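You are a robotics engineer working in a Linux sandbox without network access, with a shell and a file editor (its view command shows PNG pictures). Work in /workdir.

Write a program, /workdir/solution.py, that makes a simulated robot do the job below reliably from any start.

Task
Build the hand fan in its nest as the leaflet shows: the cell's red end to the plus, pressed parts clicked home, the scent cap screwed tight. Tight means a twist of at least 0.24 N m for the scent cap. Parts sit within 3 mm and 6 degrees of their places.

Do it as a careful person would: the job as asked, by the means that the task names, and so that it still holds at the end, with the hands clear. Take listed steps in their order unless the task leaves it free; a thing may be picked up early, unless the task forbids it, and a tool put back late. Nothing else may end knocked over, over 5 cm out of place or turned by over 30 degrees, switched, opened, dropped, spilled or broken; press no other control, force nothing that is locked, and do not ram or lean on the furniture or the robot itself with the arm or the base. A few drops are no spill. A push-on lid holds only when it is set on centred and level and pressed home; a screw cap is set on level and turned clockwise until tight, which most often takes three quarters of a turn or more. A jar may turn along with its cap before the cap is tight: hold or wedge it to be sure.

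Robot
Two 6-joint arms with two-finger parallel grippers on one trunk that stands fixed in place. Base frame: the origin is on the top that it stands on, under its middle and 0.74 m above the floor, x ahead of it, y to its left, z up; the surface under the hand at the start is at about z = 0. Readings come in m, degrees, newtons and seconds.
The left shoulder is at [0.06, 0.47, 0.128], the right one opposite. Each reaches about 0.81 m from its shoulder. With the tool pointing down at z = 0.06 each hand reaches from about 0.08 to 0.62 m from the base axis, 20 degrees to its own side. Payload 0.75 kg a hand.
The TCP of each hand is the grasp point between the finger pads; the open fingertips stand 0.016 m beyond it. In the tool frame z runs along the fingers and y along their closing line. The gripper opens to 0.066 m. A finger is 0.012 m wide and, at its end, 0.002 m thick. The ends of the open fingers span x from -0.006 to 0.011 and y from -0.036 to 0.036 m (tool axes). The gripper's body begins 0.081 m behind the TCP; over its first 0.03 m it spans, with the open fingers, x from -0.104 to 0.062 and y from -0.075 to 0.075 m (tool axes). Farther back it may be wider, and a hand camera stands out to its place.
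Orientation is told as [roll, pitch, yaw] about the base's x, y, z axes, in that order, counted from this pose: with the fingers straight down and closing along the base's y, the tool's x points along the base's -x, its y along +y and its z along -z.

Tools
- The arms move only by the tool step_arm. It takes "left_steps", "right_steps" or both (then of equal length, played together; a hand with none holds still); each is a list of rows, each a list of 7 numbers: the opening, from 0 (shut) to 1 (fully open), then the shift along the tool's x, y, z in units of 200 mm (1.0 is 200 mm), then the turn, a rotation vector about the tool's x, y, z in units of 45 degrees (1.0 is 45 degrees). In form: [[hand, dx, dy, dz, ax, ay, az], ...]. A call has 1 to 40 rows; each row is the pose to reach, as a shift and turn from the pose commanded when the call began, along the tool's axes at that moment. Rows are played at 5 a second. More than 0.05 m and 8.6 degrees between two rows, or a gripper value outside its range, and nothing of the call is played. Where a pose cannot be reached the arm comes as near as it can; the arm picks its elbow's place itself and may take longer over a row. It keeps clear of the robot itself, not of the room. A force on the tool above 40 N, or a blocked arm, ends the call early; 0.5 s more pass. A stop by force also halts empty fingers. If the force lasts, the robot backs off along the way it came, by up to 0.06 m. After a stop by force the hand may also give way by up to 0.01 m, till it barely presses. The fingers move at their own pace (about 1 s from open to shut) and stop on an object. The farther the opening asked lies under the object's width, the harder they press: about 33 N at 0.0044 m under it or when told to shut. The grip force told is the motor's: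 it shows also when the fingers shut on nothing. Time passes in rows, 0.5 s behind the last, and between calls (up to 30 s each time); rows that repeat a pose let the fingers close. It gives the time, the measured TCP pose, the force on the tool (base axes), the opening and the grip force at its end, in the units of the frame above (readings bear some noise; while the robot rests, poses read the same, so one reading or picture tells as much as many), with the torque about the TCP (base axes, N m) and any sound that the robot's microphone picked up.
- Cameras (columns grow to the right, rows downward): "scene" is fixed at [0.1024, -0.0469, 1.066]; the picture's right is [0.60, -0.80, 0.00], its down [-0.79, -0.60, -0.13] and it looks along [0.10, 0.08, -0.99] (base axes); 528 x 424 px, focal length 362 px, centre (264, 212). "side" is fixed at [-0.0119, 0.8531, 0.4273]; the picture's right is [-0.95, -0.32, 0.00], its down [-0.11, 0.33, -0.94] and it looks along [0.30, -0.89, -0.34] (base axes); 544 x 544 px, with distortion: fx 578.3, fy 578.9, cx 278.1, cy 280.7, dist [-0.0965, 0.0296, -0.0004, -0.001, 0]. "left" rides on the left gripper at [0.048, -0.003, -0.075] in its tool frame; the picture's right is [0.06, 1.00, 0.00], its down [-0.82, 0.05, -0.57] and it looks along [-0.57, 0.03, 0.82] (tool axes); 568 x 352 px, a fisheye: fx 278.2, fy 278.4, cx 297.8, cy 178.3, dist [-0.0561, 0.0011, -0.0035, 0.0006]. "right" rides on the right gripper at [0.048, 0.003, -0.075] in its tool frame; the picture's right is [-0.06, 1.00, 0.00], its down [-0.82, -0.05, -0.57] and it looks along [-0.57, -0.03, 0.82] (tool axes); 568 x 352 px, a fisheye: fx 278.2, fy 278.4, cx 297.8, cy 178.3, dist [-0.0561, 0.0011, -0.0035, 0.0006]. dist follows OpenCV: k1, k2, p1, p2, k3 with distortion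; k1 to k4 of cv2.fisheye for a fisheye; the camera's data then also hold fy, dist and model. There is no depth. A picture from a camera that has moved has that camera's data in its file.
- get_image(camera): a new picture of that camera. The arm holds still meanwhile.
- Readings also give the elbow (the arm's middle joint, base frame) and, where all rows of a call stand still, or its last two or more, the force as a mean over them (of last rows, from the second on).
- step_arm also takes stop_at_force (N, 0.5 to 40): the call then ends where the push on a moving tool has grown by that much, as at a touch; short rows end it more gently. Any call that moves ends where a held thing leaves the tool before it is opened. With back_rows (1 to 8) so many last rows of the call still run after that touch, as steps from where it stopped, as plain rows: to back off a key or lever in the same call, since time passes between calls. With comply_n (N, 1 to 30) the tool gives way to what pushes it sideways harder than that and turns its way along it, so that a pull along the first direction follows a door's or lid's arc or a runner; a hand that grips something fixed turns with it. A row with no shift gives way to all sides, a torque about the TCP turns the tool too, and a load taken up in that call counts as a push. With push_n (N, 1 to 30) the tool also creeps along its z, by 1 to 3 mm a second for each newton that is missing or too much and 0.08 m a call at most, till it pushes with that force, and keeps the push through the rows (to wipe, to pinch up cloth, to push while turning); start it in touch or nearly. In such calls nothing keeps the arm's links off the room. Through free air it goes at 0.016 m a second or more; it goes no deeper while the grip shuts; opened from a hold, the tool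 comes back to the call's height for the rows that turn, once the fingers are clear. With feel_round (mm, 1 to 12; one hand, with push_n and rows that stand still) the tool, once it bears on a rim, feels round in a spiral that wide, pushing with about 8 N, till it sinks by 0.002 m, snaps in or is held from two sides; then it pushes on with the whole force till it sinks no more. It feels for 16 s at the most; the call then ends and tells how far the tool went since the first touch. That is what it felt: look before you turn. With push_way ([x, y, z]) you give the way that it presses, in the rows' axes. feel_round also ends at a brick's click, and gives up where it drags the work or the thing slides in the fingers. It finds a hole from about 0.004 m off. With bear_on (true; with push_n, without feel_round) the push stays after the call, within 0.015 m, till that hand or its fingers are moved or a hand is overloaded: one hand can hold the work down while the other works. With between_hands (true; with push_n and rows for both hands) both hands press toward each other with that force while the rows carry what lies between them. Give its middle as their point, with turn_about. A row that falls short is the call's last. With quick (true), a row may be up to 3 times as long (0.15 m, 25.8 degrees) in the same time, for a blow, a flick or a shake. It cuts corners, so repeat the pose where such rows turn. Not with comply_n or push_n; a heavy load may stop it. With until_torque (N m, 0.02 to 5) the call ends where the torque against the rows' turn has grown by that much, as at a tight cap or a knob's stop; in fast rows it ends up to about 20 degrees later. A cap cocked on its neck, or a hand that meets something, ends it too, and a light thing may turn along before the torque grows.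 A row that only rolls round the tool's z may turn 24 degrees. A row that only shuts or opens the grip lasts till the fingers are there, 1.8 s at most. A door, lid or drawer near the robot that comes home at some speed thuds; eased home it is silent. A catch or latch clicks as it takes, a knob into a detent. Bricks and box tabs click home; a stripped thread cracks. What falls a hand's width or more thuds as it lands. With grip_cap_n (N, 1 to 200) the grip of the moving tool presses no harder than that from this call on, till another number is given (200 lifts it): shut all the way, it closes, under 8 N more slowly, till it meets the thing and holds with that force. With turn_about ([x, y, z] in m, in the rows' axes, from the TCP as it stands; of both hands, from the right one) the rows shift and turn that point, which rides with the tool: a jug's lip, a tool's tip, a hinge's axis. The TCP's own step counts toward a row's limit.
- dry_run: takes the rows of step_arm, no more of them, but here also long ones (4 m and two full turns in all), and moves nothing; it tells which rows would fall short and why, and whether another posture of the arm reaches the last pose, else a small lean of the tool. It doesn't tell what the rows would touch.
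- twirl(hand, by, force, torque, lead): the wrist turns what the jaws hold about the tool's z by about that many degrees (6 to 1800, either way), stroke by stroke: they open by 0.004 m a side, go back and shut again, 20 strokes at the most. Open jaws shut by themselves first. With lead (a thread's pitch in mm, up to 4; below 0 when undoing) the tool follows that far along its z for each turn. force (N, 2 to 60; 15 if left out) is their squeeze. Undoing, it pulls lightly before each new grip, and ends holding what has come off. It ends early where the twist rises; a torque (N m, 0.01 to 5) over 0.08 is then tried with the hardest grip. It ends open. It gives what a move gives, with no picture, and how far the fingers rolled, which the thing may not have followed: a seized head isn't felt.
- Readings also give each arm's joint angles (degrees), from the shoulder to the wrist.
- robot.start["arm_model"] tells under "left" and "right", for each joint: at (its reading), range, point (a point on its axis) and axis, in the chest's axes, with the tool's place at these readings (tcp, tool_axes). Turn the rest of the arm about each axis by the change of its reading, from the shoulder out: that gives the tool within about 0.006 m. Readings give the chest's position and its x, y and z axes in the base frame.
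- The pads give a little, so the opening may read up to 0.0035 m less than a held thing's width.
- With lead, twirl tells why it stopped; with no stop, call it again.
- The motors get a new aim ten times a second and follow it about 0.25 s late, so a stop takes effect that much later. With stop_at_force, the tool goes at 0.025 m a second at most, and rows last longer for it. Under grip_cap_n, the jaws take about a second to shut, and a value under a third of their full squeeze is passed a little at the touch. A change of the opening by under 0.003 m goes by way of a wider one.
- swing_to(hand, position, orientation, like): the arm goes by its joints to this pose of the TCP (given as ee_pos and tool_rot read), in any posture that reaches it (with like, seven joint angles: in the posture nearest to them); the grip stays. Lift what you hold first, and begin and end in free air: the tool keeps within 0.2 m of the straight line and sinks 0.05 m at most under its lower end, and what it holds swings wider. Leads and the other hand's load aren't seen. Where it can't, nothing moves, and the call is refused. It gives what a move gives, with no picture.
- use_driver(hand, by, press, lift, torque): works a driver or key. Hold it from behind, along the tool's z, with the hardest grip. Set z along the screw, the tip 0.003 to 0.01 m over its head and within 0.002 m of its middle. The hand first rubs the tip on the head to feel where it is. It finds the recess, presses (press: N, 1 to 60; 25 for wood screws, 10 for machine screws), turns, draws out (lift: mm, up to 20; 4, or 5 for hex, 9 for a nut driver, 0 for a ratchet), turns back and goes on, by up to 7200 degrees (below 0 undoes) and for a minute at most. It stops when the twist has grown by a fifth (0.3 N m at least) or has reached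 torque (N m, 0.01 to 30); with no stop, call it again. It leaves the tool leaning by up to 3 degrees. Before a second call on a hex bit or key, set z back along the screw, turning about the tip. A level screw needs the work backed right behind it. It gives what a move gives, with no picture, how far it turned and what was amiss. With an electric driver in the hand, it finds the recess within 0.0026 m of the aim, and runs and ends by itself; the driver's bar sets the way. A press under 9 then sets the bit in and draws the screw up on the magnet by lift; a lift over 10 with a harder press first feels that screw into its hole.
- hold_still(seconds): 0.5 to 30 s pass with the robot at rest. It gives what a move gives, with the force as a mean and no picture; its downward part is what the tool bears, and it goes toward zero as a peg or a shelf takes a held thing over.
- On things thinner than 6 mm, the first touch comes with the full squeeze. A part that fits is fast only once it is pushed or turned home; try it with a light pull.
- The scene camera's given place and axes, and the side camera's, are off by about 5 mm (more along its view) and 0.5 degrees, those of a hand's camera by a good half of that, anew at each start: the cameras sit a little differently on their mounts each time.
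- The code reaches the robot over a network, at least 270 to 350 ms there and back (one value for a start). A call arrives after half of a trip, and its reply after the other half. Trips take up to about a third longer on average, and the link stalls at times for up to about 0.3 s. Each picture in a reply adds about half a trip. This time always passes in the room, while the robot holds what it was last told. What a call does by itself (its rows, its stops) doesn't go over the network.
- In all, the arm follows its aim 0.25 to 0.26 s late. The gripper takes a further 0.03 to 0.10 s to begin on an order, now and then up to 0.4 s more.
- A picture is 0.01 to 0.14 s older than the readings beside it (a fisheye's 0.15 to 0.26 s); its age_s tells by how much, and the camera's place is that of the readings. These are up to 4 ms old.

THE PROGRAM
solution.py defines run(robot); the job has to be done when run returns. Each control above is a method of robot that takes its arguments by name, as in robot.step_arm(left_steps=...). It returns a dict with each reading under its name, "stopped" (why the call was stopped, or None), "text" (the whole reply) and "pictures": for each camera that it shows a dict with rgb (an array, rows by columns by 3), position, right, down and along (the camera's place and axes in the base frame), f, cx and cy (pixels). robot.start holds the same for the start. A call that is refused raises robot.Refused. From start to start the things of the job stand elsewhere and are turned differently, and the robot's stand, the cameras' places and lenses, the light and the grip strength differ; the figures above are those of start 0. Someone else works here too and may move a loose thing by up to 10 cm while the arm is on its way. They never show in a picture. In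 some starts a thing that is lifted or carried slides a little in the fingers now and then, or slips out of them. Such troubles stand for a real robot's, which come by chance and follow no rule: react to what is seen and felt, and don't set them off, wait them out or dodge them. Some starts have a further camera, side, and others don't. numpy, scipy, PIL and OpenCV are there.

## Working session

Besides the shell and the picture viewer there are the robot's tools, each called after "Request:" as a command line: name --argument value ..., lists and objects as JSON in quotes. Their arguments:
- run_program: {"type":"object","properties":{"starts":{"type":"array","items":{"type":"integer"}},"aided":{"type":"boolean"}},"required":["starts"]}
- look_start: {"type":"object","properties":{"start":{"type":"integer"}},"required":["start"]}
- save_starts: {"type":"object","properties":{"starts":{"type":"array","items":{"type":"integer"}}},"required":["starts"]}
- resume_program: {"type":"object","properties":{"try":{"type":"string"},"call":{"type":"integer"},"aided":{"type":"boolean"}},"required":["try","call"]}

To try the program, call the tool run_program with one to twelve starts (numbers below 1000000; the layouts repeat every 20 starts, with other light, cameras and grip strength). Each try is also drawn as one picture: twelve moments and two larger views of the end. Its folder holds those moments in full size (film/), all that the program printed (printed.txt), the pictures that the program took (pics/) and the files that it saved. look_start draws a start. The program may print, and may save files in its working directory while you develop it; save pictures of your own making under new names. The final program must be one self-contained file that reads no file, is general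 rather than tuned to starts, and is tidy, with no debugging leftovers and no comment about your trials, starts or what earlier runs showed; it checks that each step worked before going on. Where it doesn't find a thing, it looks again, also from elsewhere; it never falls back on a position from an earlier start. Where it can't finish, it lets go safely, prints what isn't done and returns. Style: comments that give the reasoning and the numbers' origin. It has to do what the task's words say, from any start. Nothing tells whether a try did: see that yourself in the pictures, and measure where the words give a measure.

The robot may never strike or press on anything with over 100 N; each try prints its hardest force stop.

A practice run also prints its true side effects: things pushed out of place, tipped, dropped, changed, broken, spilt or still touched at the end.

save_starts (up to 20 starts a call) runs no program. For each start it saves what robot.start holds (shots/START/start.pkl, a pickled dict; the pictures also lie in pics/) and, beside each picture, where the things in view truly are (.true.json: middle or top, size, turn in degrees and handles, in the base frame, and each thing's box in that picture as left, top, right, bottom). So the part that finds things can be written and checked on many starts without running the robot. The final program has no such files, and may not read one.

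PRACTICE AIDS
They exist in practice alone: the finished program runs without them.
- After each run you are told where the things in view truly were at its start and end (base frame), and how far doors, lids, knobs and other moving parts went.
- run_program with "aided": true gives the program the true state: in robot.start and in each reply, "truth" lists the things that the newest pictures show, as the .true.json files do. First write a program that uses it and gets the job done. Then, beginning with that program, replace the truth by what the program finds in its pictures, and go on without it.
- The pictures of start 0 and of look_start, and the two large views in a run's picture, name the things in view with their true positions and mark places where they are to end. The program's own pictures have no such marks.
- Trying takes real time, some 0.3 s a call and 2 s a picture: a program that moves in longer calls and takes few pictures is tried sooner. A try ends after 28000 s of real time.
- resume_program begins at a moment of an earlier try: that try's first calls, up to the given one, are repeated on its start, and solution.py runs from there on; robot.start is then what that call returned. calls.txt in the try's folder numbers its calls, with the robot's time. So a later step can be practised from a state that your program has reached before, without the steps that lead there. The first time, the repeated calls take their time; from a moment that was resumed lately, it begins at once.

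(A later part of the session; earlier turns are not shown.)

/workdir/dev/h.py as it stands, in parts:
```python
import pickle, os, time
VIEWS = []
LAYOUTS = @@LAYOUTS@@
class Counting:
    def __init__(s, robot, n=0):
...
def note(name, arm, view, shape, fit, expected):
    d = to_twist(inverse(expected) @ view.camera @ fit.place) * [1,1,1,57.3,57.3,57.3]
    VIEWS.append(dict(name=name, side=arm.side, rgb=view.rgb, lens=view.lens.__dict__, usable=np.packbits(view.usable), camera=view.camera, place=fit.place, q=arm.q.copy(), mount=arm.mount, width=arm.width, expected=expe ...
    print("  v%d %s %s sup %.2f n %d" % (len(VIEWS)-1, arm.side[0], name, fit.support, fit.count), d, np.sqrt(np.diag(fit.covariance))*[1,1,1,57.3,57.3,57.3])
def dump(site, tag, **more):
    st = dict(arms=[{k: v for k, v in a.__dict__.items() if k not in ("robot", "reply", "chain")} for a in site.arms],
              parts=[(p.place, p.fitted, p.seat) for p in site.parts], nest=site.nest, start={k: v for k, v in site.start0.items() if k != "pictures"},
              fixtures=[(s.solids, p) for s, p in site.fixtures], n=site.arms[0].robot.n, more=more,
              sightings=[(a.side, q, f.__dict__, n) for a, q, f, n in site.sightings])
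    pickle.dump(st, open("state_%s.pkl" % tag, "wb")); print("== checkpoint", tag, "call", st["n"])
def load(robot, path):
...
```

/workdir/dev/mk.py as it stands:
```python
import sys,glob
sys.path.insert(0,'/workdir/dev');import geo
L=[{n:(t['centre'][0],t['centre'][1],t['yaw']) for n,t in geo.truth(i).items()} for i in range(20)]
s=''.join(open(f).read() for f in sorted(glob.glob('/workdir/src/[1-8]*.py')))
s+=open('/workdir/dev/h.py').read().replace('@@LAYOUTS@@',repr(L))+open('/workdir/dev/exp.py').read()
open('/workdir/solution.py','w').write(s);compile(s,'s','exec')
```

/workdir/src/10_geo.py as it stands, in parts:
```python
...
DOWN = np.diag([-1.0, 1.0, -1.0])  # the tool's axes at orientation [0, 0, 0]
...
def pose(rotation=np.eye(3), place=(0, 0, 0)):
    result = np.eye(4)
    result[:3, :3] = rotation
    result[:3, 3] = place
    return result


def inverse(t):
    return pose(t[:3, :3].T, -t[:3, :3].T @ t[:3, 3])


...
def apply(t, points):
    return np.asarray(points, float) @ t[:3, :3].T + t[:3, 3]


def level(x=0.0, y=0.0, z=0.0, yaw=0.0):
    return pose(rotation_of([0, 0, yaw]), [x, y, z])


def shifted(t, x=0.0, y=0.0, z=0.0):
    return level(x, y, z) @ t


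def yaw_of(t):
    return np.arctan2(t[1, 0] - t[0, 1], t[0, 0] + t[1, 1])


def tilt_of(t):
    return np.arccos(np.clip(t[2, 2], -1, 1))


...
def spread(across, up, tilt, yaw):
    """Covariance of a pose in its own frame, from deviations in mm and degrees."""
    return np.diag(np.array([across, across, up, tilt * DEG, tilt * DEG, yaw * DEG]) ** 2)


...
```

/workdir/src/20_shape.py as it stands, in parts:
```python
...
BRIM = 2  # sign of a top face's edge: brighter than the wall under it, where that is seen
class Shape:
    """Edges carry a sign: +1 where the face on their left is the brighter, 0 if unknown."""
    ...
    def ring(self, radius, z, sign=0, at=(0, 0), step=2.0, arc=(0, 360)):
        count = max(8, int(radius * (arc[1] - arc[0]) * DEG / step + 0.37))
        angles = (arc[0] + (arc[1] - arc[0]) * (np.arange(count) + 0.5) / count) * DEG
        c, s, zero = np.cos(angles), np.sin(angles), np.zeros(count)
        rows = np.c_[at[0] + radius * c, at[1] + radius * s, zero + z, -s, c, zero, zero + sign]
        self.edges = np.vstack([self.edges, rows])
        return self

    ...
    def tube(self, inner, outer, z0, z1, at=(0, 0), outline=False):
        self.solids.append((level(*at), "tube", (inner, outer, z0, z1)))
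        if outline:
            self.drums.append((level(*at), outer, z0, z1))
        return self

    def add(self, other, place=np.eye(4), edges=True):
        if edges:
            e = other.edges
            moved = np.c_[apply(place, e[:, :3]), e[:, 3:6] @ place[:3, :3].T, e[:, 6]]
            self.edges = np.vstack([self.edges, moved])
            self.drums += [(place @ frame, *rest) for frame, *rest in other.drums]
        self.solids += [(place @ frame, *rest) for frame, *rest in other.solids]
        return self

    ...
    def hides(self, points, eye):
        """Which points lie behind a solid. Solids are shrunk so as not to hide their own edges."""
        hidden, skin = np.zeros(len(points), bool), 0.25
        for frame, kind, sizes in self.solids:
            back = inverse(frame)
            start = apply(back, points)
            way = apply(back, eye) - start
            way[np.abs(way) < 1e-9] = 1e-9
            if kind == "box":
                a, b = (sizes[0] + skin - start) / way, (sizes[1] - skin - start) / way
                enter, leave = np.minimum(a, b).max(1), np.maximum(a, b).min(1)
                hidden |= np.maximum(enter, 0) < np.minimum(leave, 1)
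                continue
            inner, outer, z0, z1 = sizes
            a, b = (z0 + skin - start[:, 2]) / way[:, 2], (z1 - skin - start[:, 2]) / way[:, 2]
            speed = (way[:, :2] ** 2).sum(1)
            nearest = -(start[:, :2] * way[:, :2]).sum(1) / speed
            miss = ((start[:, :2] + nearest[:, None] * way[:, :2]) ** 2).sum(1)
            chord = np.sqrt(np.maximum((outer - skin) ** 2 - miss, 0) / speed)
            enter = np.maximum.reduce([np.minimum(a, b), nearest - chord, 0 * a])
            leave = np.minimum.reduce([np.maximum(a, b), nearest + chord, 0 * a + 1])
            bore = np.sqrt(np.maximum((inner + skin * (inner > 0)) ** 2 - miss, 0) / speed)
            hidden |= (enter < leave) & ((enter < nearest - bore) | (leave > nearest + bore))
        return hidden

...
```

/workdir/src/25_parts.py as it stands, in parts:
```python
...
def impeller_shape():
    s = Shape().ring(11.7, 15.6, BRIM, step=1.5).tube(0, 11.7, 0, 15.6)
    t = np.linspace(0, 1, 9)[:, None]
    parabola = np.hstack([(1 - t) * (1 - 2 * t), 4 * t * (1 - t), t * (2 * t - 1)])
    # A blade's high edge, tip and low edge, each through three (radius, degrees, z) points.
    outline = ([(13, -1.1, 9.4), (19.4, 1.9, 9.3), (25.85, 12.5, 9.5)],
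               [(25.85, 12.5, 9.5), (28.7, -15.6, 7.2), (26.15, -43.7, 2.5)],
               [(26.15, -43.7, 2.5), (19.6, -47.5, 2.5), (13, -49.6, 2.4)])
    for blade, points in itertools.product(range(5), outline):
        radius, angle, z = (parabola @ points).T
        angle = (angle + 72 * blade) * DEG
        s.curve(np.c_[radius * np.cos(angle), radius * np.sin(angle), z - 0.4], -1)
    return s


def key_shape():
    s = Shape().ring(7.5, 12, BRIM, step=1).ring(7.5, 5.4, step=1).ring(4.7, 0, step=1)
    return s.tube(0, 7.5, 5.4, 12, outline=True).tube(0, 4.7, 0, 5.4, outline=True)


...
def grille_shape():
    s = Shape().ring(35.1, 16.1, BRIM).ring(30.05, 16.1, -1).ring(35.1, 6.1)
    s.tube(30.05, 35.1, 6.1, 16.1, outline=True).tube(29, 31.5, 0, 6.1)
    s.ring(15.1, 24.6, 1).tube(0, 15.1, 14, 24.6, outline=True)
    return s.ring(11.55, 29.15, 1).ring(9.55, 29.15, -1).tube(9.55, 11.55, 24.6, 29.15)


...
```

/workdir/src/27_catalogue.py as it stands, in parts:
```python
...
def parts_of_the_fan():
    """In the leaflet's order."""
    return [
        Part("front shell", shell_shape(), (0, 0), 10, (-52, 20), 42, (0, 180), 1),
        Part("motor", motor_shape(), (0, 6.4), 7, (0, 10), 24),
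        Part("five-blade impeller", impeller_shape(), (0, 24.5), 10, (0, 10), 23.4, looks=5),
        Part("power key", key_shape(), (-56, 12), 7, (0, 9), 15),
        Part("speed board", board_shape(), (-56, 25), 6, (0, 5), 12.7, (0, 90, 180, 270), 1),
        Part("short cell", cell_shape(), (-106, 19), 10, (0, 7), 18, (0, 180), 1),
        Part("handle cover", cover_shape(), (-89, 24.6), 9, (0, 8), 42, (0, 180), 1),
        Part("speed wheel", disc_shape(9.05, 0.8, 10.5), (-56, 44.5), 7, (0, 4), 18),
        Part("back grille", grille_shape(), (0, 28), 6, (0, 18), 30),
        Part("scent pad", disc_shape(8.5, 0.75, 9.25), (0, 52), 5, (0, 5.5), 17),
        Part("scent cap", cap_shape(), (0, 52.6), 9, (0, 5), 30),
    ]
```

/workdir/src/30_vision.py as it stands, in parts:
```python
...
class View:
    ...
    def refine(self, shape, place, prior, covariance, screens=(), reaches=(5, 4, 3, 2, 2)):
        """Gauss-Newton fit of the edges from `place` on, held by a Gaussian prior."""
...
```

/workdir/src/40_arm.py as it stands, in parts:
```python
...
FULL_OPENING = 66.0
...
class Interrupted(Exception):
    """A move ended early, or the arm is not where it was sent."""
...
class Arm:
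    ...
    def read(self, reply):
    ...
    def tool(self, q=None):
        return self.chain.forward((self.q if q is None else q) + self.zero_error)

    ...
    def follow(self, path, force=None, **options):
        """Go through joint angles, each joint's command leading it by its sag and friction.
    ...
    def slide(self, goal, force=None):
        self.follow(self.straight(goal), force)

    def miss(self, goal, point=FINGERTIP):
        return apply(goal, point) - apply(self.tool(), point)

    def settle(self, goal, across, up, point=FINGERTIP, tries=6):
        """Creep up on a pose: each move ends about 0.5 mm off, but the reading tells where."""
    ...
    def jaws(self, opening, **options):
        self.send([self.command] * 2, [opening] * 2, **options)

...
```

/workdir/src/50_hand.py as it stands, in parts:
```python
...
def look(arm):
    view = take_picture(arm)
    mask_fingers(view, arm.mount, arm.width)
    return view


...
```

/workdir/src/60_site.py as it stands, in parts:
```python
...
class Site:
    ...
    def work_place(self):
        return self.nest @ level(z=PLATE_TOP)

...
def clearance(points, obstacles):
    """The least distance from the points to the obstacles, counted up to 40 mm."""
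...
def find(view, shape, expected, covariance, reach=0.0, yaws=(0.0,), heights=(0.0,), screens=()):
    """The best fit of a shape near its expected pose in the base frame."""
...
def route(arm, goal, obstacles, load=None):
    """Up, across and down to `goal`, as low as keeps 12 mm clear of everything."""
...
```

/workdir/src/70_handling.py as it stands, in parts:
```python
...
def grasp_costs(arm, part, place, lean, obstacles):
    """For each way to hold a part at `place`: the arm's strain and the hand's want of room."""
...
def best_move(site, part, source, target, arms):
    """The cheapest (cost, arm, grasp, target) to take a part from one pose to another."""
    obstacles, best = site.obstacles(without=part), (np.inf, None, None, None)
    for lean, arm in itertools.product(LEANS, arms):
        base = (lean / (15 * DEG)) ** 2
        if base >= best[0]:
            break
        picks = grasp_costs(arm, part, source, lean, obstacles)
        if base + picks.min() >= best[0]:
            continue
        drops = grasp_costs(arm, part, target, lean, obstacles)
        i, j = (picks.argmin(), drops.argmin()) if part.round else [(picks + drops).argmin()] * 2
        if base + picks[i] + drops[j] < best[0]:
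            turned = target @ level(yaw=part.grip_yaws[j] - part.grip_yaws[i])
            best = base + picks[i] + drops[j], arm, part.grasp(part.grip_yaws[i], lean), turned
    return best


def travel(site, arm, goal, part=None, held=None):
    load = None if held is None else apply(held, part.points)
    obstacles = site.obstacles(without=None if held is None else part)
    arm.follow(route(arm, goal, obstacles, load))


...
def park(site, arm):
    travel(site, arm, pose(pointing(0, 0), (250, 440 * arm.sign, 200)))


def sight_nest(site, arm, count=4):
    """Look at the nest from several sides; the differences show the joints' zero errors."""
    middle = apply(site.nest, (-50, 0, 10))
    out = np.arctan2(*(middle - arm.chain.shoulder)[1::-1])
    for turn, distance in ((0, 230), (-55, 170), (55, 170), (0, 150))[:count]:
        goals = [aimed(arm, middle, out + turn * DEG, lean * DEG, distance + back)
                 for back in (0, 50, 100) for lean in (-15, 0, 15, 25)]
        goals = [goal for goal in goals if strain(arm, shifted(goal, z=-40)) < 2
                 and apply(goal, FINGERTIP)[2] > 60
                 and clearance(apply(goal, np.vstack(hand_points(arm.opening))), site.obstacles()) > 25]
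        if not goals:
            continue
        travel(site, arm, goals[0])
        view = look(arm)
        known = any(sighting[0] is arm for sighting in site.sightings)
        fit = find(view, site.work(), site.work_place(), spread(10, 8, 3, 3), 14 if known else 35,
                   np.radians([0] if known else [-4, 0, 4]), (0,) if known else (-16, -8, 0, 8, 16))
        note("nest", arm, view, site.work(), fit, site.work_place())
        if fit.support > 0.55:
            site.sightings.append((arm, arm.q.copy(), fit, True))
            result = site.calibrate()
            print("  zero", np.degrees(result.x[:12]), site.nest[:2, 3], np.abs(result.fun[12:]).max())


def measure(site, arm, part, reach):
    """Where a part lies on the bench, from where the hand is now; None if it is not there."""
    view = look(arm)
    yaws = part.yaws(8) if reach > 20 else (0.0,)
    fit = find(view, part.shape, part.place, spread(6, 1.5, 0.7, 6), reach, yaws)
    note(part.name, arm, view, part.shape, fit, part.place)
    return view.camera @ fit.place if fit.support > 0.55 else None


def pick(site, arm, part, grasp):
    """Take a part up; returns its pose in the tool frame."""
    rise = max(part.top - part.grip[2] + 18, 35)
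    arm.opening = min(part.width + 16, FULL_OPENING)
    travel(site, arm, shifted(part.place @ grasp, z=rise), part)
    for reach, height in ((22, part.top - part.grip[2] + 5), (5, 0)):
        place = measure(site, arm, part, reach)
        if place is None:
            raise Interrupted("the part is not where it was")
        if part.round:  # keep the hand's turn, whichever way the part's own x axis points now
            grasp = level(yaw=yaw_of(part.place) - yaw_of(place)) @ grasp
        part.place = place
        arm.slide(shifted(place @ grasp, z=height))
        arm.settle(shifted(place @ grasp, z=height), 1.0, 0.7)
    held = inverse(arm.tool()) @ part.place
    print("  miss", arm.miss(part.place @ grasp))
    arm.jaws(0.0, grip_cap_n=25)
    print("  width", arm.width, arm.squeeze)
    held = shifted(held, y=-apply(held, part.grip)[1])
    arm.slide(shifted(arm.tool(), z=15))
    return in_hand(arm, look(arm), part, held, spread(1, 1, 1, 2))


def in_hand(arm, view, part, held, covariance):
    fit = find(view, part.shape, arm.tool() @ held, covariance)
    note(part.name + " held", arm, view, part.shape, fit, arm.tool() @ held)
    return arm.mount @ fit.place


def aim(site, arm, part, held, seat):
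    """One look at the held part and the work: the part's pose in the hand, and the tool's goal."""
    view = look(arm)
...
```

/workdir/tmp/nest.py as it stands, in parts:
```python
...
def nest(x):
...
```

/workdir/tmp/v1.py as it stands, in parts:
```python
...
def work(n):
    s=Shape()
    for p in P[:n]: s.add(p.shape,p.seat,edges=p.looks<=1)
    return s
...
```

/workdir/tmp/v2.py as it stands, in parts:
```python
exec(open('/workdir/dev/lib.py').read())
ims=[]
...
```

View /workdir/tmp/a.png

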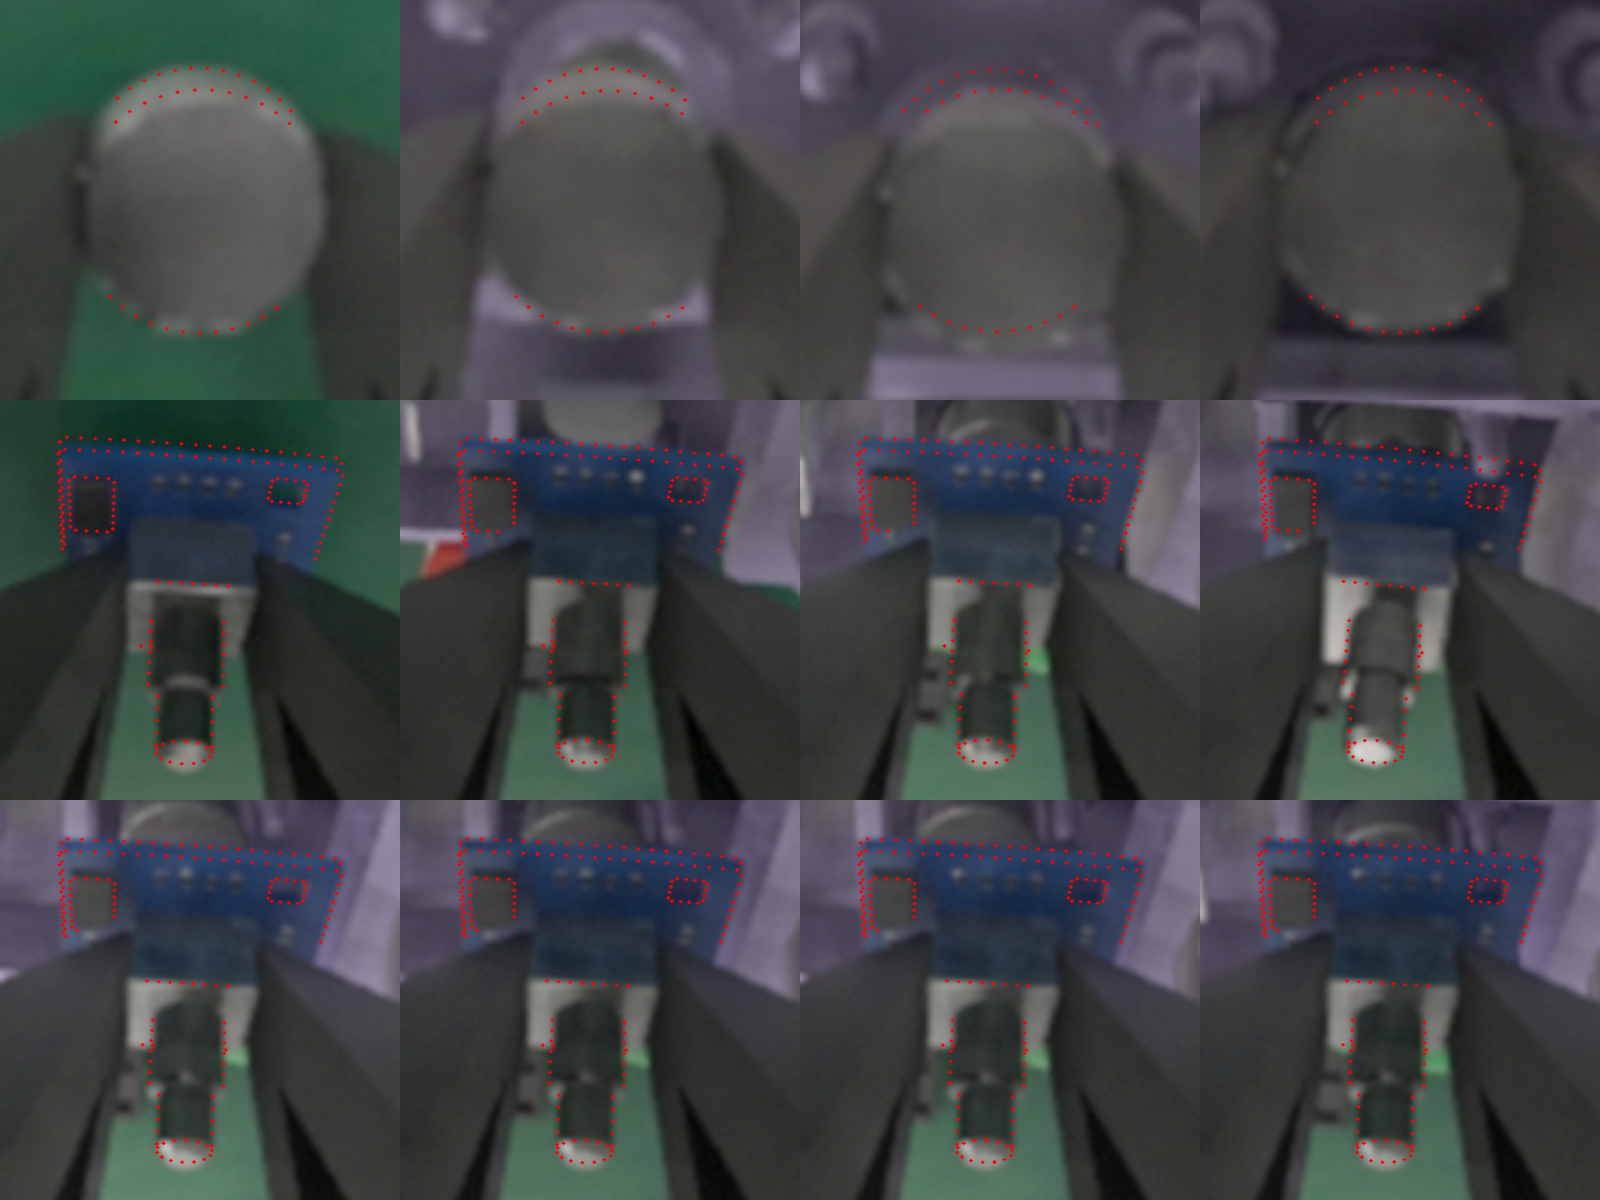

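```bash
cd /workdir && python3 - <<'E'
s=open('src/20_shape.py').read()
s=s.replace('''    def add(self, other,''','''    def lattice(self, outer, z0, z1):
        """Blades or spokes: they take up room but hide little."""
        self.solids.append((np.eye(4), "lattice", (0, outer, z0, z1)))
        return self

    def add(self, other,''')
s=s.replace('''        for frame, kind, sizes in self.solids:
            back = inverse(frame)
            start''','''        for frame, kind, sizes in self.solids:
            if kind == "lattice":
                continue
            back = inverse(frame)
            start''')
open('src/20_shape.py','w').write(s)
s=open('src/25_parts.py').read()
s=s.replace("step=1.5).tube(0, 11.7, 0, 15.6)","step=1.5).tube(0, 11.7, 0, 15.6).lattice(28.7, 2, 9.3)")
s=s.replace(".tube(29, 31.5, 0, 6.1)",".tube(29, 31.5, 0, 6.1).lattice(30, 12, 16)")
s=s.replace("s = Shape().ring(7.5, 12, BRIM, step=1)","s = Shape().ring(7.5, 12, step=1)")
open('src/25_parts.py','w').write(s)

s=open('src/70_handling.py').read()
a=s.index('def measure(')
s=s[:a]+'''def measure(site, arm, part, reach):
    """Where a part lies on the bench, from where the hand is now; None if it is not there."""
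    view = look(arm)
    yaws = part.yaws(8) if reach > 20 else (0.0,)
    fit = find(view, part.shape, part.place, spread(6, 1.5, 0.7, 6), reach, yaws)
    note(part.name, arm, view, part.shape, fit, part.place)
    return view.camera @ fit.place if fit.support > 0.55 else None


def pick(site, arm, part, grasp):
    """Take a part up; returns its pose in the tool frame."""
    rise = max(part.top - part.grip[2] + 18, 35)
    arm.opening = min(part.width + 16, FULL_OPENING)
    travel(site, arm, shifted(part.place @ grasp, z=rise), part)
    for reach, height in ((22, part.top - part.grip[2] + 5), (5, 0)):
        place = measure(site, arm, part, reach)
        if place is None:
            raise Interrupted("the part is not where it was")
        if part.round:  # keep the hand's turn, whichever way the part's own x axis points now
            grasp = level(yaw=yaw_of(part.place) - yaw_of(place)) @ grasp
        part.place = place
        arm.slide(shifted(place @ grasp, z=height))
        arm.settle(shifted(place @ grasp, z=height), 1.0, 0.7)
    held = inverse(arm.tool()) @ part.place
    log("  miss", arm.miss(part.place @ grasp))
    arm.jaws(0.0, grip_cap_n=25)
    log("  width", arm.width, arm.squeeze)
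    held = shifted(held, y=-apply(held, part.grip)[1])
    arm.slide(shifted(arm.tool(), z=15))
    return in_hand(arm, look(arm), part, held, spread(1, 1, 1, 2))


def in_hand(arm, view, part, held, covariance):
    """The held part's pose in the tool frame. A slide in the fingers shows along the columns."""
    prior = inverse(arm.mount) @ held
    fit = max((view.refine(part.shape, shifted(prior, y=y), prior, covariance, reaches=(3, 3, 2, 2))
               for y in (0, -1.5, 1.5, -3, 3)), key=lambda f: f.support)
    note(part.name + " held", arm, view, part.shape, fit, arm.tool() @ held)
    return arm.mount @ fit.place


def put_down(site, arm, part, held, spot):
    goal = spot @ inverse(held)
    travel(site, arm, shifted(goal, z=8), part, held)
    for height in (2, -2):
        arm.slide(shifted(goal, z=height), 0)
    release(arm, part)
    part.place = spot


def release(arm, part):
    arm.slide(shifted(arm.tool(), z=-0.2), 0)
    arm.jaws(part.width + 7)
    arm.slide(shifted(arm.tool(), z=part.top - part.grip[2] + 10), 0)


def plan(site, part):
    """The arm, grasp and target of the next move, and whether that move seats the part."""
    seat = site.work_place() @ shifted(part.seat, z=part.entry / 2)
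    direct = best_move(site, part, part.place, seat, site.arms)
    ideal = best_move(site, part, None, seat, site.arms)
    log("  plan", direct[0], ideal[0])
    if direct[0] < ideal[0] + 1.5:
        return (*direct[1:], True)
    # A part that is awkward to reach is first laid down where the better hand can take it.
    obstacles = site.obstacles(without=part)
    best = direct[0] - 1, *direct[1:], True
    spots = [level(x, y) for x in range(140, 400, 30) for y in range(-240, 241, 30)]
    spots.sort(key=lambda spot: max(np.linalg.norm(spot[:3, 3] - arm.chain.shoulder)
                                    for arm in (ideal[1], site.arms[int(part.place[1, 3] < 0)])))
    yaws = [0] if part.round else np.radians([0, 90, 180, 270])
    tried = 0
    for spot, yaw in itertools.product(spots, yaws):
        spot = spot @ level(yaw=yaw)
        if clearance(apply(spot, part.points), obstacles) < 25:
            continue
        first = best_move(site, part, part.place, spot, site.arms)
        cost = first[0] / 4 + best_move(site, part, spot, seat, [ideal[1]])[0]
        if cost < best[0]:
            best = cost, *first[1:], False
        tried += 1
        if best[0] < ideal[0] + 0.7 or tried > 16:
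            break
    if best[0] == np.inf:
        raise Interrupted("neither hand can reach it")
    return best[1:]


def aim(site, arm, part, held, target):
    """Measure the held part over the bare bench, then the work: the part's pose and its goal."""
    hover = shifted(target @ inverse(held), z=part.entry / 2 + 10)
    beside = site.nest[:3, 1] * arm.sign * (65 + min(part.radius, 35))
    travel(site, arm, shifted(hover, *beside), part, held)
    held = in_hand(arm, look(arm), part, held, spread(0.7, 1.5, 1, 1))
    hover = shifted(target @ inverse(held), z=part.entry / 2 + 10)
    aside = np.zeros(3)
    if part.radius > 30:  # it would hide its own seat
        aside = 60 * hover[:3, 1] * np.sign(hover[:3, 1] @ (arm.chain.shoulder - hover[:3, 3]))
    travel(site, arm, shifted(hover, *aside), part, held)
    view = look(arm)
    fit = find(view, site.work(), site.work_place(), spread(2, 1.5, 0.5, 0.5), 5,
               screens=[(part.shape, arm.tool() @ held)])
    note("work", arm, view, site.work(), fit, site.work_place())
    target = view.camera @ fit.place @ part.seat
    if part.round:
        target = target @ level(yaw=yaw_of(inverse(target) @ arm.tool() @ held))
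    goal = target @ inverse(held)
    travel(site, arm, shifted(goal, z=part.entry + 6), part, held)
    return held, goal


def engage(arm, part, held, goal, offsets):
    """Lower the part onto its seat again and again, a little off each time, till it sinks in."""
    foot = held[:3, 3]
    for offset in offsets:
        aimed_at = shifted(goal, *offset)
        arm.slide(shifted(aimed_at, z=part.entry + 2.5), 0)
        arm.settle(shifted(aimed_at, z=part.entry + 2.5), 0.45, 0.8, foot, tries=8)
        log("  peck", offset, -arm.miss(goal, foot))
        force, height = 0, -arm.miss(goal, foot)[2]
        while force <= 6:
            arm.slide(shifted(aimed_at, z=height - 2), force)
            before, height = height, -arm.miss(goal, foot)[2]
            log("    F", force, -arm.miss(goal, foot), arm.force, arm.heard)
            if height < part.entry - 2.5:
                return True
            force += 2 * (before - height < 0.6)
    return False
'''
s=s.replace('''    """The cheapest (cost, arm, grasp, target) to take a part from one pose to another."""''','''    """The cheapest (cost, arm, grasp, target) to take a part from a pose (None: any) to another."""''')
s=s.replace('''        picks = grasp_costs(arm, part, source, lean, obstacles)
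''','''        picks = 0 * part.grip_yaws if source is None else grasp_costs(arm, part, source, lean, obstacles)
''')
s=s.replace('''            print("  zero"''','''            log("  zero"''')
open('src/70_handling.py','w').write(s)

s=open('src/70_handling.py').read()
s=s.replace('''    obstacles = site.obstacles(without=None if held is None else part)
    arm.follow(route(arm, goal, obstacles, load))''','''    obstacles = site.obstacles(without=None if held is None else part)
    arm.follow(route(arm, goal, obstacles, load))''')
open('src/70_handling.py','w').write(s)

s=open('dev/h.py').read()
s=s.replace("print(","log(").replace("VIEWS = []","VIEWS = []\nLOG = open('notes.txt', 'w', buffering=1)\ndef log(*a): print(*a, file=LOG)")
open('dev/h.py','w').write(s)
s=open('dev/lib.py').read()
s+="\ndef log(*a): print(*a)\ndef note(*a): pass\n"
open('dev/lib.py','w').write(s)
E
cat > dev/exp.py <<'E'
OFFS = [(0,0),(0,0),(1,0),(-1,0),(0,1),(0,-1)]
def step(site, k, low=-5, limit=16):
    part = site.parts[k]
    while True:
        t=time.time(); arm, grasp, target, final = plan(site, part)
        log("##", part.name, arm.side, final, "lean", np.degrees(tilt_of(grasp @ pose(DOWN))), target[:3,3], time.time()-t)
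        for other in site.arms:
            if other is not arm and abs(other.tool()[1, 3]) < 400: park(site, other)
        held = pick(site, arm, part, grasp)
        if final: break
        put_down(site, arm, part, held, target)
    held, goal = aim(site, arm, part, held, target)
    dump(site, "above%d" % k, side=arm.side, held=held, goal=goal)
    finish(site, k, arm, held, goal, low, limit)
def finish(site, k, arm, held, goal, low=-5, limit=16):
    part = site.parts[k]; arm.heard.clear()
    log("engaged", engage(arm, part, held, goal, OFFS))
    F = 2
    while F <= limit:
        z = -arm.miss(goal, held[:3,3])[2]
        arm.slide(shifted(arm.tool(), z=-1.2), F)
        m = -arm.miss(goal, held[:3,3]); log("    press", F, m, arm.force, arm.heard)
        if m[2] < low or (arm.heard and F > 3): break
        F += 2 * (z - m[2] < 0.6)
    release(arm, part)
    arm.slide(shifted(goal, z=30))
    view = look(arm)
    fit = find(view, site.work(), site.work_place(), spread(2, 1.5, 0.5, 0.5), 5, screens=[(part.shape, goal @ held)])
    note("work", arm, view, site.work(), fit, site.work_place())
    fit2 = find(view, part.shape, view.camera @ fit.place @ part.seat, spread(1, 3, 2, 2), 3, part.yaws(8) if part.round else (0,), heights=(-3,0,3,6), screens=[(site.work(), view.camera @ fit.place)])
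    note("seated", arm, view, part.shape, fit2, view.camera @ fit.place @ part.seat)
    part.place, part.fitted = None, True
    dump(site, "done%d" % k)
def main(robot):
    site, more = load(robot, "/workdir/runs/013_start9/state_done3.pkl")
    for k in (4, 5, 6): step(site, k)
E
python3 dev/mk.py
```

```text
(no output)
```

Request:
resume_program --try "013_start9" --call 250 --aided true

```text
start 9: the program ran to its end; ended at 577 s after 189 calls; force stops 0; side effects: none; picture: runs/017_start9/film.png
truly, at the start (base frame, m): front shell middle [0.147, 0.288, 0.017], turned -159.0 degrees; power key middle [0.172, 0.159, 0.006], turned 163.0 degrees; speed board middle [0.425, 0.206, 0.014], turned 32.0 degrees; scent pad middle [0.128, -0.226, 0.005], turned 64.0 degrees; motor middle [0.331, 0.216, 0.014], turned -30.0 degrees; five-blade impeller middle [0.189, 0.045, 0.008], turned -148.0 degrees; short cell middle [0.24, -0.129, 0.009], turned 74.0 degrees; handle cover middle [0.33, -0.175, 0.01], turned -93.0 degrees; speed wheel middle [0.132, -0.057, 0.006], turned 111.0 degrees; back grille middle [0.312, -0.291, 0.015], turned 87.0 degrees; scent cap middle [0.169, -0.358, 0.007], turned -110.0 degrees; hand fan leaflet middle [0.489, -0.06, 0.133], turned -90.0 degrees; short cell rest middle [0.22, -0.175, 0.004], turned 0.0 degrees; three-blade propeller middle [0.284, -0.469, 0.01], turned -70.0 degrees
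truly, at the end (base frame, m): front shell middle [0.247, -0.06, 0.027], turned -90.0 degrees; power key middle [0.244, -0.06, 0.028], turned 57.0 degrees; speed board middle [0.243, -0.06, 0.049], turned -90.0 degrees; scent pad middle [0.128, -0.226, 0.005], turned 64.0 degrees; motor middle [0.299, -0.06, 0.03], turned -52.0 degrees; five-blade impeller middle [0.299, -0.059, 0.042], turned -163.0 degrees; short cell middle [0.193, -0.061, 0.038], turned -89.0 degrees; handle cover middle [0.21, -0.06, 0.045], turned -90.0 degrees; speed wheel middle [0.132, -0.057, 0.006], turned 111.0 degrees; back grille middle [0.312, -0.291, 0.015], turned 87.0 degrees; scent cap middle [0.169, -0.358, 0.007], turned -110.0 degrees; short cell rest middle [0.22, -0.175, 0.004], turned 0.0 degrees; hand fan leaflet middle [0.489, -0.06, 0.133], turned -90.0 degrees; three-blade propeller middle [0.284, -0.469, 0.01], turned -70.0 degrees; speed knob middle [0.18, -0.5, 0.007], turned -90.0 degrees
```

```bash
cd /workdir && cut -c1-150 runs/017_start9/notes.txt
```

```text
  plan 7.9665617222203045 0.5312898690465169
## speed board left False lean 10.000000000000012 [140.  30.   0.] 0.9251840114593506
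  v0 l speed board sup 0.70 n 305 [-0.24  1.73  1.69 -0.16  0.21  0.05] [0.12 0.06 0.43 0.3  0.34 0.27]
  v1 l speed board sup 0.70 n 287 [ 0.15 -0.11  0.04 -0.61 -0.03  0.  ] [0.11 0.06 0.41 0.31 0.33 0.26]
  miss [-0.22 -0.11  0.14]
  width 11.799999999999999 22.6
  v2 l speed board held sup 0.63 n 169 [-0.23  0.06  0.36  0.09  0.26  0.19] [0.1  0.11 0.4  0.36 0.39 0.45]
  plan 0.5313105041847405 0.5312898690465169
## speed board right True lean 0.0 [244.06 -62.38  38.  ] 0.7268772125244141
  v3 r speed board sup 0.67 n 303 [ 2.78  0.2   2.52  0.19 -0.04  0.18] [0.08 0.2  0.52 0.33 0.3  0.34]
  v4 r speed board sup 0.64 n 302 [-0.02  0.1   0.3  -0.04 -0.15 -0.23] [0.07 0.18 0.47 0.34 0.34 0.32]
  miss [-0.22 -0.33 -0.  ]
  width 12.200000000000001 23.5
  v5 r speed board held sup 0.65 n 144 [-0.03  0.06  0.23  0.06 -0.05  0.01] [0.13 0.17 0.48 0.47 0.41 0.54]
  v6 r speed board held sup 0.63 n 145 [ 0.05 -0.13  0.   -0.23  0.13 -0.15] [0.13 0.21 0.44 0.37 0.42 0.57]
  v7 r work sup 0.65 n 489 [0.52 0.72 0.43 0.35 0.38 0.24] [0.05 0.11 0.15 0.19 0.11 0.04]
== checkpoint above4 call 301
  peck (0, 0) [0.31 0.97 9.46]
    F 0 [1.19 0.63 9.76] [ 2.9  6.4 -1.9] []
    F 2 [0.29 0.47 6.88] [0.5 0.  3.3] []
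    F 2 [0.31 0.38 6.39] [2.8 7.7 0. ] []
    F 4 [0.35 0.56 6.26] [3.7 6.8 2.9] []
    F 6 [ 0.11 -1.19  1.03] [ 0.8 -0.5  8.2] []
engaged True
    press 2 [ 0.15 -1.1   1.03] [-3.4 -6.6  6.2] []
    press 4 [ 0.25 -1.01  0.93] [-0.9 -3.   8.6] []
    press 6 [ 0.25 -0.89  0.92] [-0.8 -5.2 11.5] []
    press 8 [ 0.25 -0.79  0.92] [-2.5 -5.7 15.1] []
    press 10 [ 0.23 -0.8   0.82] [-2.6 -5.6 17.7] []
    press 12 [ 0.23 -0.73  0.83] [ 0.3 -0.8 20.4] []
    press 14 [ 0.22 -0.74  0.83] [-1.  -2.6 20.9] []
    press 16 [-0.07 -0.73  1.02] [-0.7 -3.1 24.4] []
  v8 r work sup 0.78 n 575 [0.59 0.36 0.52 0.3  0.28 0.32] [0.05 0.11 0.14 0.19 0.1  0.04]
  v9 r seated sup 0.57 n 236 [ 0.71 -0.05  1.02 -0.37 -0.43 -0.39] [0.1  0.22 0.65 0.45 0.48 0.47]
== checkpoint done4 call 329
  plan 4.5027434440894565 0.790987077134071
## short cell right False lean 10.000000000000012 [ 230. -240.    0.] 7.971538305282593
  v10 r short cell sup 0.85 n 165 [-0.59  2.22  0.95  0.01  0.26  0.05] [0.33 0.12 0.45 0.7  0.47 0.18]
  v11 r short cell sup 0.77 n 165 [-0.14 -0.07  0.52  0.    0.24 -0.07] [0.35 0.12 0.4  0.7  0.47 0.18]
  miss [ 0.17  0.04 -2.33]
  width 16.6 23.2
  v12 r short cell held sup 0.66 n 123 [ 1.09 -0.09  3.08  0.01 -0.07  0.2 ] [0.38 0.17 0.39 0.99 0.63 0.21]
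  plan 0.8051859945974417 0.790987077134071
## short cell right True lean 0.0 [194.06 -62.62  34.  ] 0.3370938301086426
  v13 r short cell sup 0.82 n 165 [-1.25  1.42  0.44 -0.   -0.22 -0.34] [0.26 0.12 0.42 0.7  0.54 0.19]
  v14 r short cell sup 0.78 n 165 [-0.14 -0.03  0.22 -0.    0.11  0.14] [0.26 0.12 0.37 0.7  0.51 0.17]
  miss [ 0.88  0.03 -0.23]
  width 16.400000000000002 24.5
  v15 r short cell held sup 0.79 n 119 [-1.09 -0.07 -1.96  0.01 -0.06 -0.36] [0.24 0.17 0.32 0.99 0.48 0.18]
  v16 r short cell held sup 0.82 n 127 [ 0.29 -0.03 -0.4   0.01  1.26 -0.11] [0.19 0.16 0.27 0.98 0.59 0.18]
  v17 r work sup 0.55 n 472 [0.04 0.88 0.32 0.03 0.78 0.46] [0.13 0.19 0.12 0.26 0.11 0.07]
== checkpoint above5 call 375
  peck (0, 0) [-0.44  0.57 13.48]
    F 0 [ 0.11  0.38 12.18] [-0.3  1.7  1.7] []
    F 0 [-0.28  0.2  11.37] [0.5 2.  1.9] []
    F 0 [-0.08  0.29 10.28] [0.6 1.4 3.9] []
    F 0 [0.02 0.09 9.77] [0.5 1.7 3.8] []
    F 2 [-0.36 -1.04  5.91] [-1.4 -0.3  3.4] []
engaged True
    press 2 [-0.34 -0.65  5.01] [-1.4  0.9  4.4] []
    press 2 [-0.37 -0.77  4.82] [-1.7 -1.8  4.7] []
    press 4 [-0.25 -0.5   4.41] [0.2 4.2 7.4] []
    press 6 [-0.5  -0.85  1.23] [-0.5  0.9  6.3] []
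   [394] step_arm None ['heard: snap']
    press 6 [-0.52 -0.77 -0.15] [-0.4  2.1  8.1] ['snap']
  v18 r work sup 0.69 n 808 [-0.24  0.44  0.19  0.13  0.49  0.38] [0.11 0.12 0.11 0.21 0.11 0.04]
  v19 r seated sup 0.87 n 161 [-0.19 -0.21  0.86  0.08 -0.75  0.51] [0.22 0.3  0.37 1.91 0.61 0.21]
== checkpoint done5 call 400
  plan 0.0533318935709846 0.04195918613999097
## handle cover right True lean 0.0 [211.06 -62.54  39.1 ] 0.12350106239318848
  v20 r handle cover sup 0.93 n 143 [-1.88 -2.22  0.46 -0.23  0.08  0.38] [0.22 0.13 0.28 0.51 0.34 0.09]
  v21 r handle cover sup 0.97 n 145 [-0.   -0.05 -0.2  -0.16  0.32 -0.02] [0.2  0.12 0.21 0.47 0.27 0.08]
  miss [ 0.07 -0.94 -0.13]
  width 41.099999999999994 21.7
  v22 r handle cover held sup 0.94 n 129 [ 0.17 -0.04 -0.21 -0.19 -0.25  0.17] [0.22 0.13 0.19 0.56 0.29 0.08]
  v23 r handle cover held sup 0.97 n 128 [-0.13  0.02  0.07 -0.01 -0.29  0.01] [0.21 0.11 0.18 0.45 0.23 0.08]
  v24 r work sup 0.82 n 482 [-1.28  0.19  0.09  0.02  0.28  0.47] [0.1  0.18 0.16 0.26 0.14 0.06]
== checkpoint above6 call 422
  peck (0, 0) [-0.1   0.11 11.48]
    F 0 [ 0.24  1.37 10.17] [-1.2  0.2  2.4] []
    F 0 [0.43 1.22 8.78] [-0.3 -0.2  2.8] []
    F 0 [0.44 0.54 6.99] [ 2.9  5.9 -2.6] []
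    F 0 [0.38 1.   5.78] [-0.1  2.4  3.3] []
engaged True
    press 2 [-0.5   0.88  2.32] [0.  0.5 4.2] []
   [431] step_arm None ['heard: snap']
    press 2 [0.11 0.61 1.22] [-2.5 -3.4  6.4] ['snap']
    press 2 [0.11 0.6  1.21] [-1.7 -4.1  8.7] ['snap']
    press 4 [0.11 0.59 1.12] [-0.9  2.5 13.4] ['snap']
  v25 r work sup 0.65 n 347 [-1.02 -0.06  0.35 -0.01  0.07  0.24] [0.23 0.12 0.19 0.23 0.17 0.21]
  v26 r seated sup 0.82 n 138 [-0.04  0.01  0.79 -0.19 -0.58 -0.04] [0.29 0.24 0.4  0.91 0.5  0.13]
== checkpoint done6 call 439
```

```bash
cd /workdir && sed -i 's#/workdir/runs/013_start9/state_done3.pkl#/workdir/runs/017_start9/state_done6.pkl#; s/for k in (4, 5, 6)/for k in (7, 8, 9)/' dev/exp.py && sed -i 's/spread(1, 1, 1, 2))/spread(0.6, 0.4, 1, 2))/' src/70_handling.py && python3 dev/mk.py
```

```text
(no output)
```

Request:
resume_program --try "017_start9" --call 439 --aided true

```text
start 9: the program ran to its end; ended at 723 s after 124 calls; force stops 0; side effects: none; picture: runs/018_start9/film.png
truly, at the start (base frame, m): front shell middle [0.147, 0.288, 0.017], turned -159.0 degrees; power key middle [0.172, 0.159, 0.006], turned 163.0 degrees; speed board middle [0.425, 0.206, 0.014], turned 32.0 degrees; scent pad middle [0.128, -0.226, 0.005], turned 64.0 degrees; motor middle [0.331, 0.216, 0.014], turned -30.0 degrees; five-blade impeller middle [0.189, 0.045, 0.008], turned -148.0 degrees; short cell middle [0.24, -0.129, 0.009], turned 74.0 degrees; handle cover middle [0.33, -0.175, 0.01], turned -93.0 degrees; speed wheel middle [0.132, -0.057, 0.006], turned 111.0 degrees; back grille middle [0.312, -0.291, 0.015], turned 87.0 degrees; scent cap middle [0.169, -0.358, 0.007], turned -110.0 degrees; hand fan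 leaflet middle [0.489, -0.06, 0.133], turned -90.0 degrees; short cell rest middle [0.22, -0.175, 0.004], turned 0.0 degrees; three-blade propeller middle [0.284, -0.469, 0.01], turned -70.0 degrees
truly, at the end (base frame, m): front shell middle [0.248, -0.06, 0.027], turned -90.0 degrees; power key middle [0.244, -0.06, 0.028], turned 57.0 degrees; speed board middle [0.245, -0.06, 0.049], turned -90.0 degrees; scent pad middle [0.3, -0.059, 0.068], turned 50.0 degrees; motor middle [0.3, -0.06, 0.03], turned -52.0 degrees; five-blade impeller middle [0.3, -0.059, 0.042], turned -163.0 degrees; short cell middle [0.194, -0.06, 0.039], turned -89.0 degrees; handle cover middle [0.211, -0.06, 0.045], turned -90.0 degrees; speed wheel middle [0.245, -0.06, 0.061], turned 173.0 degrees; back grille middle [0.3, -0.06, 0.053], turned 109.0 degrees; scent cap middle [0.169, -0.358, 0.007], turned -110.0 degrees; hand fan leaflet middle [0.489, -0.06, 0.133], turned -90.0 degrees; short cell rest middle [0.22, -0.175, 0.004], turned 0.0 degrees; three-blade propeller middle [0.284, -0.469, 0.01], turned -70.0 degrees
```

```bash
cd /workdir && cut -c1-150 runs/018_start9/notes.txt
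```

```text
  plan 0.4730840122641798 0.0016006644951380045
## speed wheel right True lean 0.0 [244.06 -62.38  58.  ] 1.318962574005127
  v0 r speed wheel sup 0.84 n 83 [ 0.77  2.39  0.64 -0.22 -0.09 -1.59] [0.24 0.17 0.71 0.61 0.6  5.91]
  v1 r speed wheel sup 0.82 n 82 [-0.42  0.01 -0.19 -0.2  -0.25 -0.06] [0.22 0.13 0.56 0.58 0.57 6.  ]
  miss [-0.3  -0.18 -0.61]
  width 16.8 23.6
  v2 r speed wheel held sup 0.89 n 38 [ 0.96 -0.2  -0.17 -0.26 -0.39  0.  ] [0.17 0.17 0.35 0.83 0.68 2.  ]
  v3 r speed wheel held sup 0.82 n 39 [ 0.13 -0.06  0.29 -0.06 -0.21  0.  ] [0.26 0.19 0.63 0.93 0.89 1.  ]
  v4 r work sup 0.57 n 362 [ 0.05 -0.27  0.62  0.34  0.5   0.44] [0.08 0.14 0.26 0.25 0.19 0.06]
== checkpoint above7 call 463
  peck (0, 0) [0.01 0.25 8.87]
    F 0 [ 0.57 -0.05  7.86] [0.9 1.6 2.5] []
    F 0 [ 0.56 -0.26  6.46] [0.8 1.4 2.9] []
    F 0 [ 0.57 -0.06  4.77] [0.7 1.  2.5] []
    F 0 [0.58 0.64 3.77] [ 0.1 -1.9  4.1] []
engaged True
    press 2 [0.18 0.52 0.38] [1.4 1.3 2.5] []
   [471] step_arm None ['heard: snap']
    press 2 [ 0.43  1.19 -0.94] [0.9 1.9 6.7] ['snap']
    press 2 [ 0.45  1.32 -0.95] [ 1.1  4.2 11.1] ['snap']
    press 4 [ 0.47  1.45 -1.06] [ 0.9  0.7 10.9] ['snap']
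  v5 r work sup 0.60 n 426 [-0.03 -0.35  0.22  0.35  0.74  0.34] [0.09 0.15 0.26 0.26 0.2  0.07]
  v6 r seated sup 0.97 n 59 [ 0.32  1.14 -1.05  0.46 -0.12 -0.01] [0.3  0.38 0.78 1.37 1.34 2.  ]
== checkpoint done7 call 479
  plan 1.2849237150137927e-07 2.2794716910938925e-08
## back grille right True lean 8.537736462515939e-07 [300.06 -62.12  41.  ] 0.6676051616668701
  v7 r back grille sup 0.95 n 368 [ 2.48  2.61 -0.9   0.22 -0.06  2.07] [0.13 0.1  0.45 0.21 0.22 5.3 ]
  v8 r back grille sup 0.89 n 343 [-0.19 -0.23 -0.05  0.01  0.15 -0.04] [0.07 0.07 0.12 0.2  0.19 5.8 ]
  miss [0.12 0.98 0.03]
  width 28.5 21.9
  v9 r back grille held sup 0.81 n 291 [ 1.    0.74 -0.71  0.35 -0.26  0.09] [0.07 0.06 0.1  0.2  0.2  1.54]
  v10 r back grille held sup 0.81 n 282 [-0.01 -0.   -0.07  0.03  0.02 -0.  ] [0.06 0.07 0.1  0.22 0.19 1.  ]
  v11 r work sup 0.63 n 429 [-0.42 -0.6   0.86  0.04  0.25 -0.54] [0.12 0.15 0.19 0.19 0.23 0.18]
== checkpoint above8 call 501
  peck (0, 0) [ 0.32 -0.16  8.69]
    F 0 [0.44 1.8  7.68] [1.2 1.2 2.5] []
    F 0 [0.35 1.4  5.77] [1.1 2.2 2.7] []
    F 0 [ 0.9  -0.06  3.39] [1.  0.7 3.2] []
engaged True
    press 2 [0.36 0.45 1.11] [0.4 0.2 5.4] []
   [514] step_arm None ['heard: snap']
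    press 2 [ 0.59  0.93 -0.08] [0.1 0.3 8.4] ['snap']
    press 2 [ 0.6   0.94 -0.18] [-0.6  0.1 10. ] ['snap']
    press 4 [ 0.61  0.97 -0.18] [ 0.8  0.9 12.8] ['snap']
  v12 r work sup 0.51 n 284 [ 0.07  0.3  -1.08 -0.42  0.37  0.05] [0.25 0.18 0.45 0.21 0.32 0.2 ]
  v13 r seated sup 0.87 n 325 [ 0.44 -0.48  1.44  0.45 -0.78  0.65] [0.09 0.09 0.15 0.24 0.27 1.6 ]
== checkpoint done8 call 522
  plan 0.9989959437786741 0.998322566338087
## scent pad right True lean 0.0 [300.06 -62.12  64.5 ] 2.231290578842163
  v14 r scent pad sup 0.95 n 76 [-2.28  3.01 -0.3   0.01  0.08 -0.  ] [0.1  0.24 0.72 0.63 0.62 6.  ]
  v15 r scent pad sup 0.91 n 76 [ 0.24  0.12 -0.3   0.07  0.07 -0.15] [0.1  0.23 0.53 0.58 0.6  5.98]
  miss [-0.4  -0.16 -0.65]
  width 15.4 20.2
  v16 r scent pad held sup 0.88 n 33 [ 0.18 -1.41  0.45  0.31  0.25 -0.  ] [0.18 0.19 0.35 0.76 0.92 2.  ]
  v17 r scent pad held sup 0.88 n 34 [-0.04  0.13  0.09 -0.03  0.2   0.  ] [0.17 0.31 0.66 0.9  0.95 1.  ]
  v18 r work sup 0.64 n 609 [ 0.78  0.34  0.78  0.02 -0.17 -0.09] [0.15 0.12 0.14 0.16 0.21 0.1 ]
== checkpoint above9 call 540
  peck (0, 0) [-0.27 -0.06  7.86]
    F 0 [-0.37  0.27  6.36] [ 0.3 -0.3  2.2] []
    F 0 [-0.26  0.58  4.85] [0.4 1.  3. ] []
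    F 0 [-0.16  0.48  3.26] [1. 1. 3.] []
    F 0 [-0.18  0.84  0.48] [1.1 1.1 2.4] []
engaged True
    press 2 [ 0.05  1.25 -0.03] [-0.9 -1.1  6.7] []
    press 4 [ 0.04  1.22 -0.02] [ 0.9  0.6 13.3] []
    press 6 [ 0.05  1.21 -0.02] [-3.7 -4.7 12.2] []
    press 8 [ 0.04  1.22 -0.02] [-1.4 -0.7 16.9] []
    press 10 [ 0.06  1.22 -0.03] [-3.5 -5.1 17.2] []
    press 12 [-0.01  1.27 -0.04] [ 2.   2.9 21.9] []
    press 14 [-0.01  1.26 -0.03] [ 0.8  2.8 24.2] []
    press 16 [ 0.01  1.3  -0.03] [-2.8 -4.8 21.7] []
  v19 r work sup 0.69 n 673 [-0.22  0.35  0.4   0.09 -0.23  0.11] [0.16 0.12 0.14 0.16 0.22 0.1 ]
  v20 r seated sup 1.00 n 52 [ 0.47  1.33 -1.35  0.83 -0.8  -0.01] [0.31 0.4  0.91 1.54 1.56 2.  ]
== checkpoint done9 call 563
```

```bash
cd /workdir && sed -i 's/(0, 52), 5, (0, 5.5)/(0, 52.5), 5, (0, 5.5)/' src/27_catalogue.py && python3 - <<'E'
s=open('dev/exp.py').read()
s=s[:s.index('def main')]+'''def main(robot):
    site, more = load(robot, "/workdir/runs/018_start9/state_done9.pkl")
    part = site.parts[10]
    arm, grasp, target, final = plan(site, part)
    log("##", part.name, arm.side, final, "lean", np.degrees(tilt_of(grasp @ pose(DOWN))), target[:3,3])
    held = pick(site, arm, part, grasp)
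    held, goal = aim(site, arm, part, held, target)
    dump(site, "above10", side=arm.side, held=held, goal=goal)
    foot = held[:3, 3]
    arm.settle(shifted(goal, z=part.entry + 2.5), 0.45, 0.8, foot, tries=8)
    force, height = 0, -arm.miss(goal, foot)[2]
    while force <= 4:
        arm.slide(shifted(goal, z=height - 1.5), force)
        before, height = height, -arm.miss(goal, foot)[2]
        log("    F", force, -arm.miss(goal, foot), arm.force, arm.heard)
        force += 2 * (before - height < 0.6)
    dump(site, "on10", side=arm.side, held=held, goal=goal)
    def see():
        view = look(arm)
        fit = find(view, site.work(), site.work_place(), spread(2, 1.5, 0.5, 0.5), 5, screens=[(part.shape, goal @ held)])
        note("work", arm, view, site.work(), fit, site.work_place())
        fit2 = find(view, part.shape, view.camera @ fit.place @ part.seat, spread(1, 3, 2, 2), 3, heights=(-3,0,3,6))
        note("seated", arm, view, part.shape, fit2, view.camera @ fit.place @ part.seat)
    see()
    for i in range(6):
        r = arm.robot.twirl(hand=arm.side, by=120, force=15, torque=0.3, lead=2.5)
        arm.read(r); log(r["text"]); log(-arm.miss(goal, foot)); see()
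'''
open('dev/exp.py','w').write(s)
E
python3 dev/mk.py
```

```text
(no output)
```

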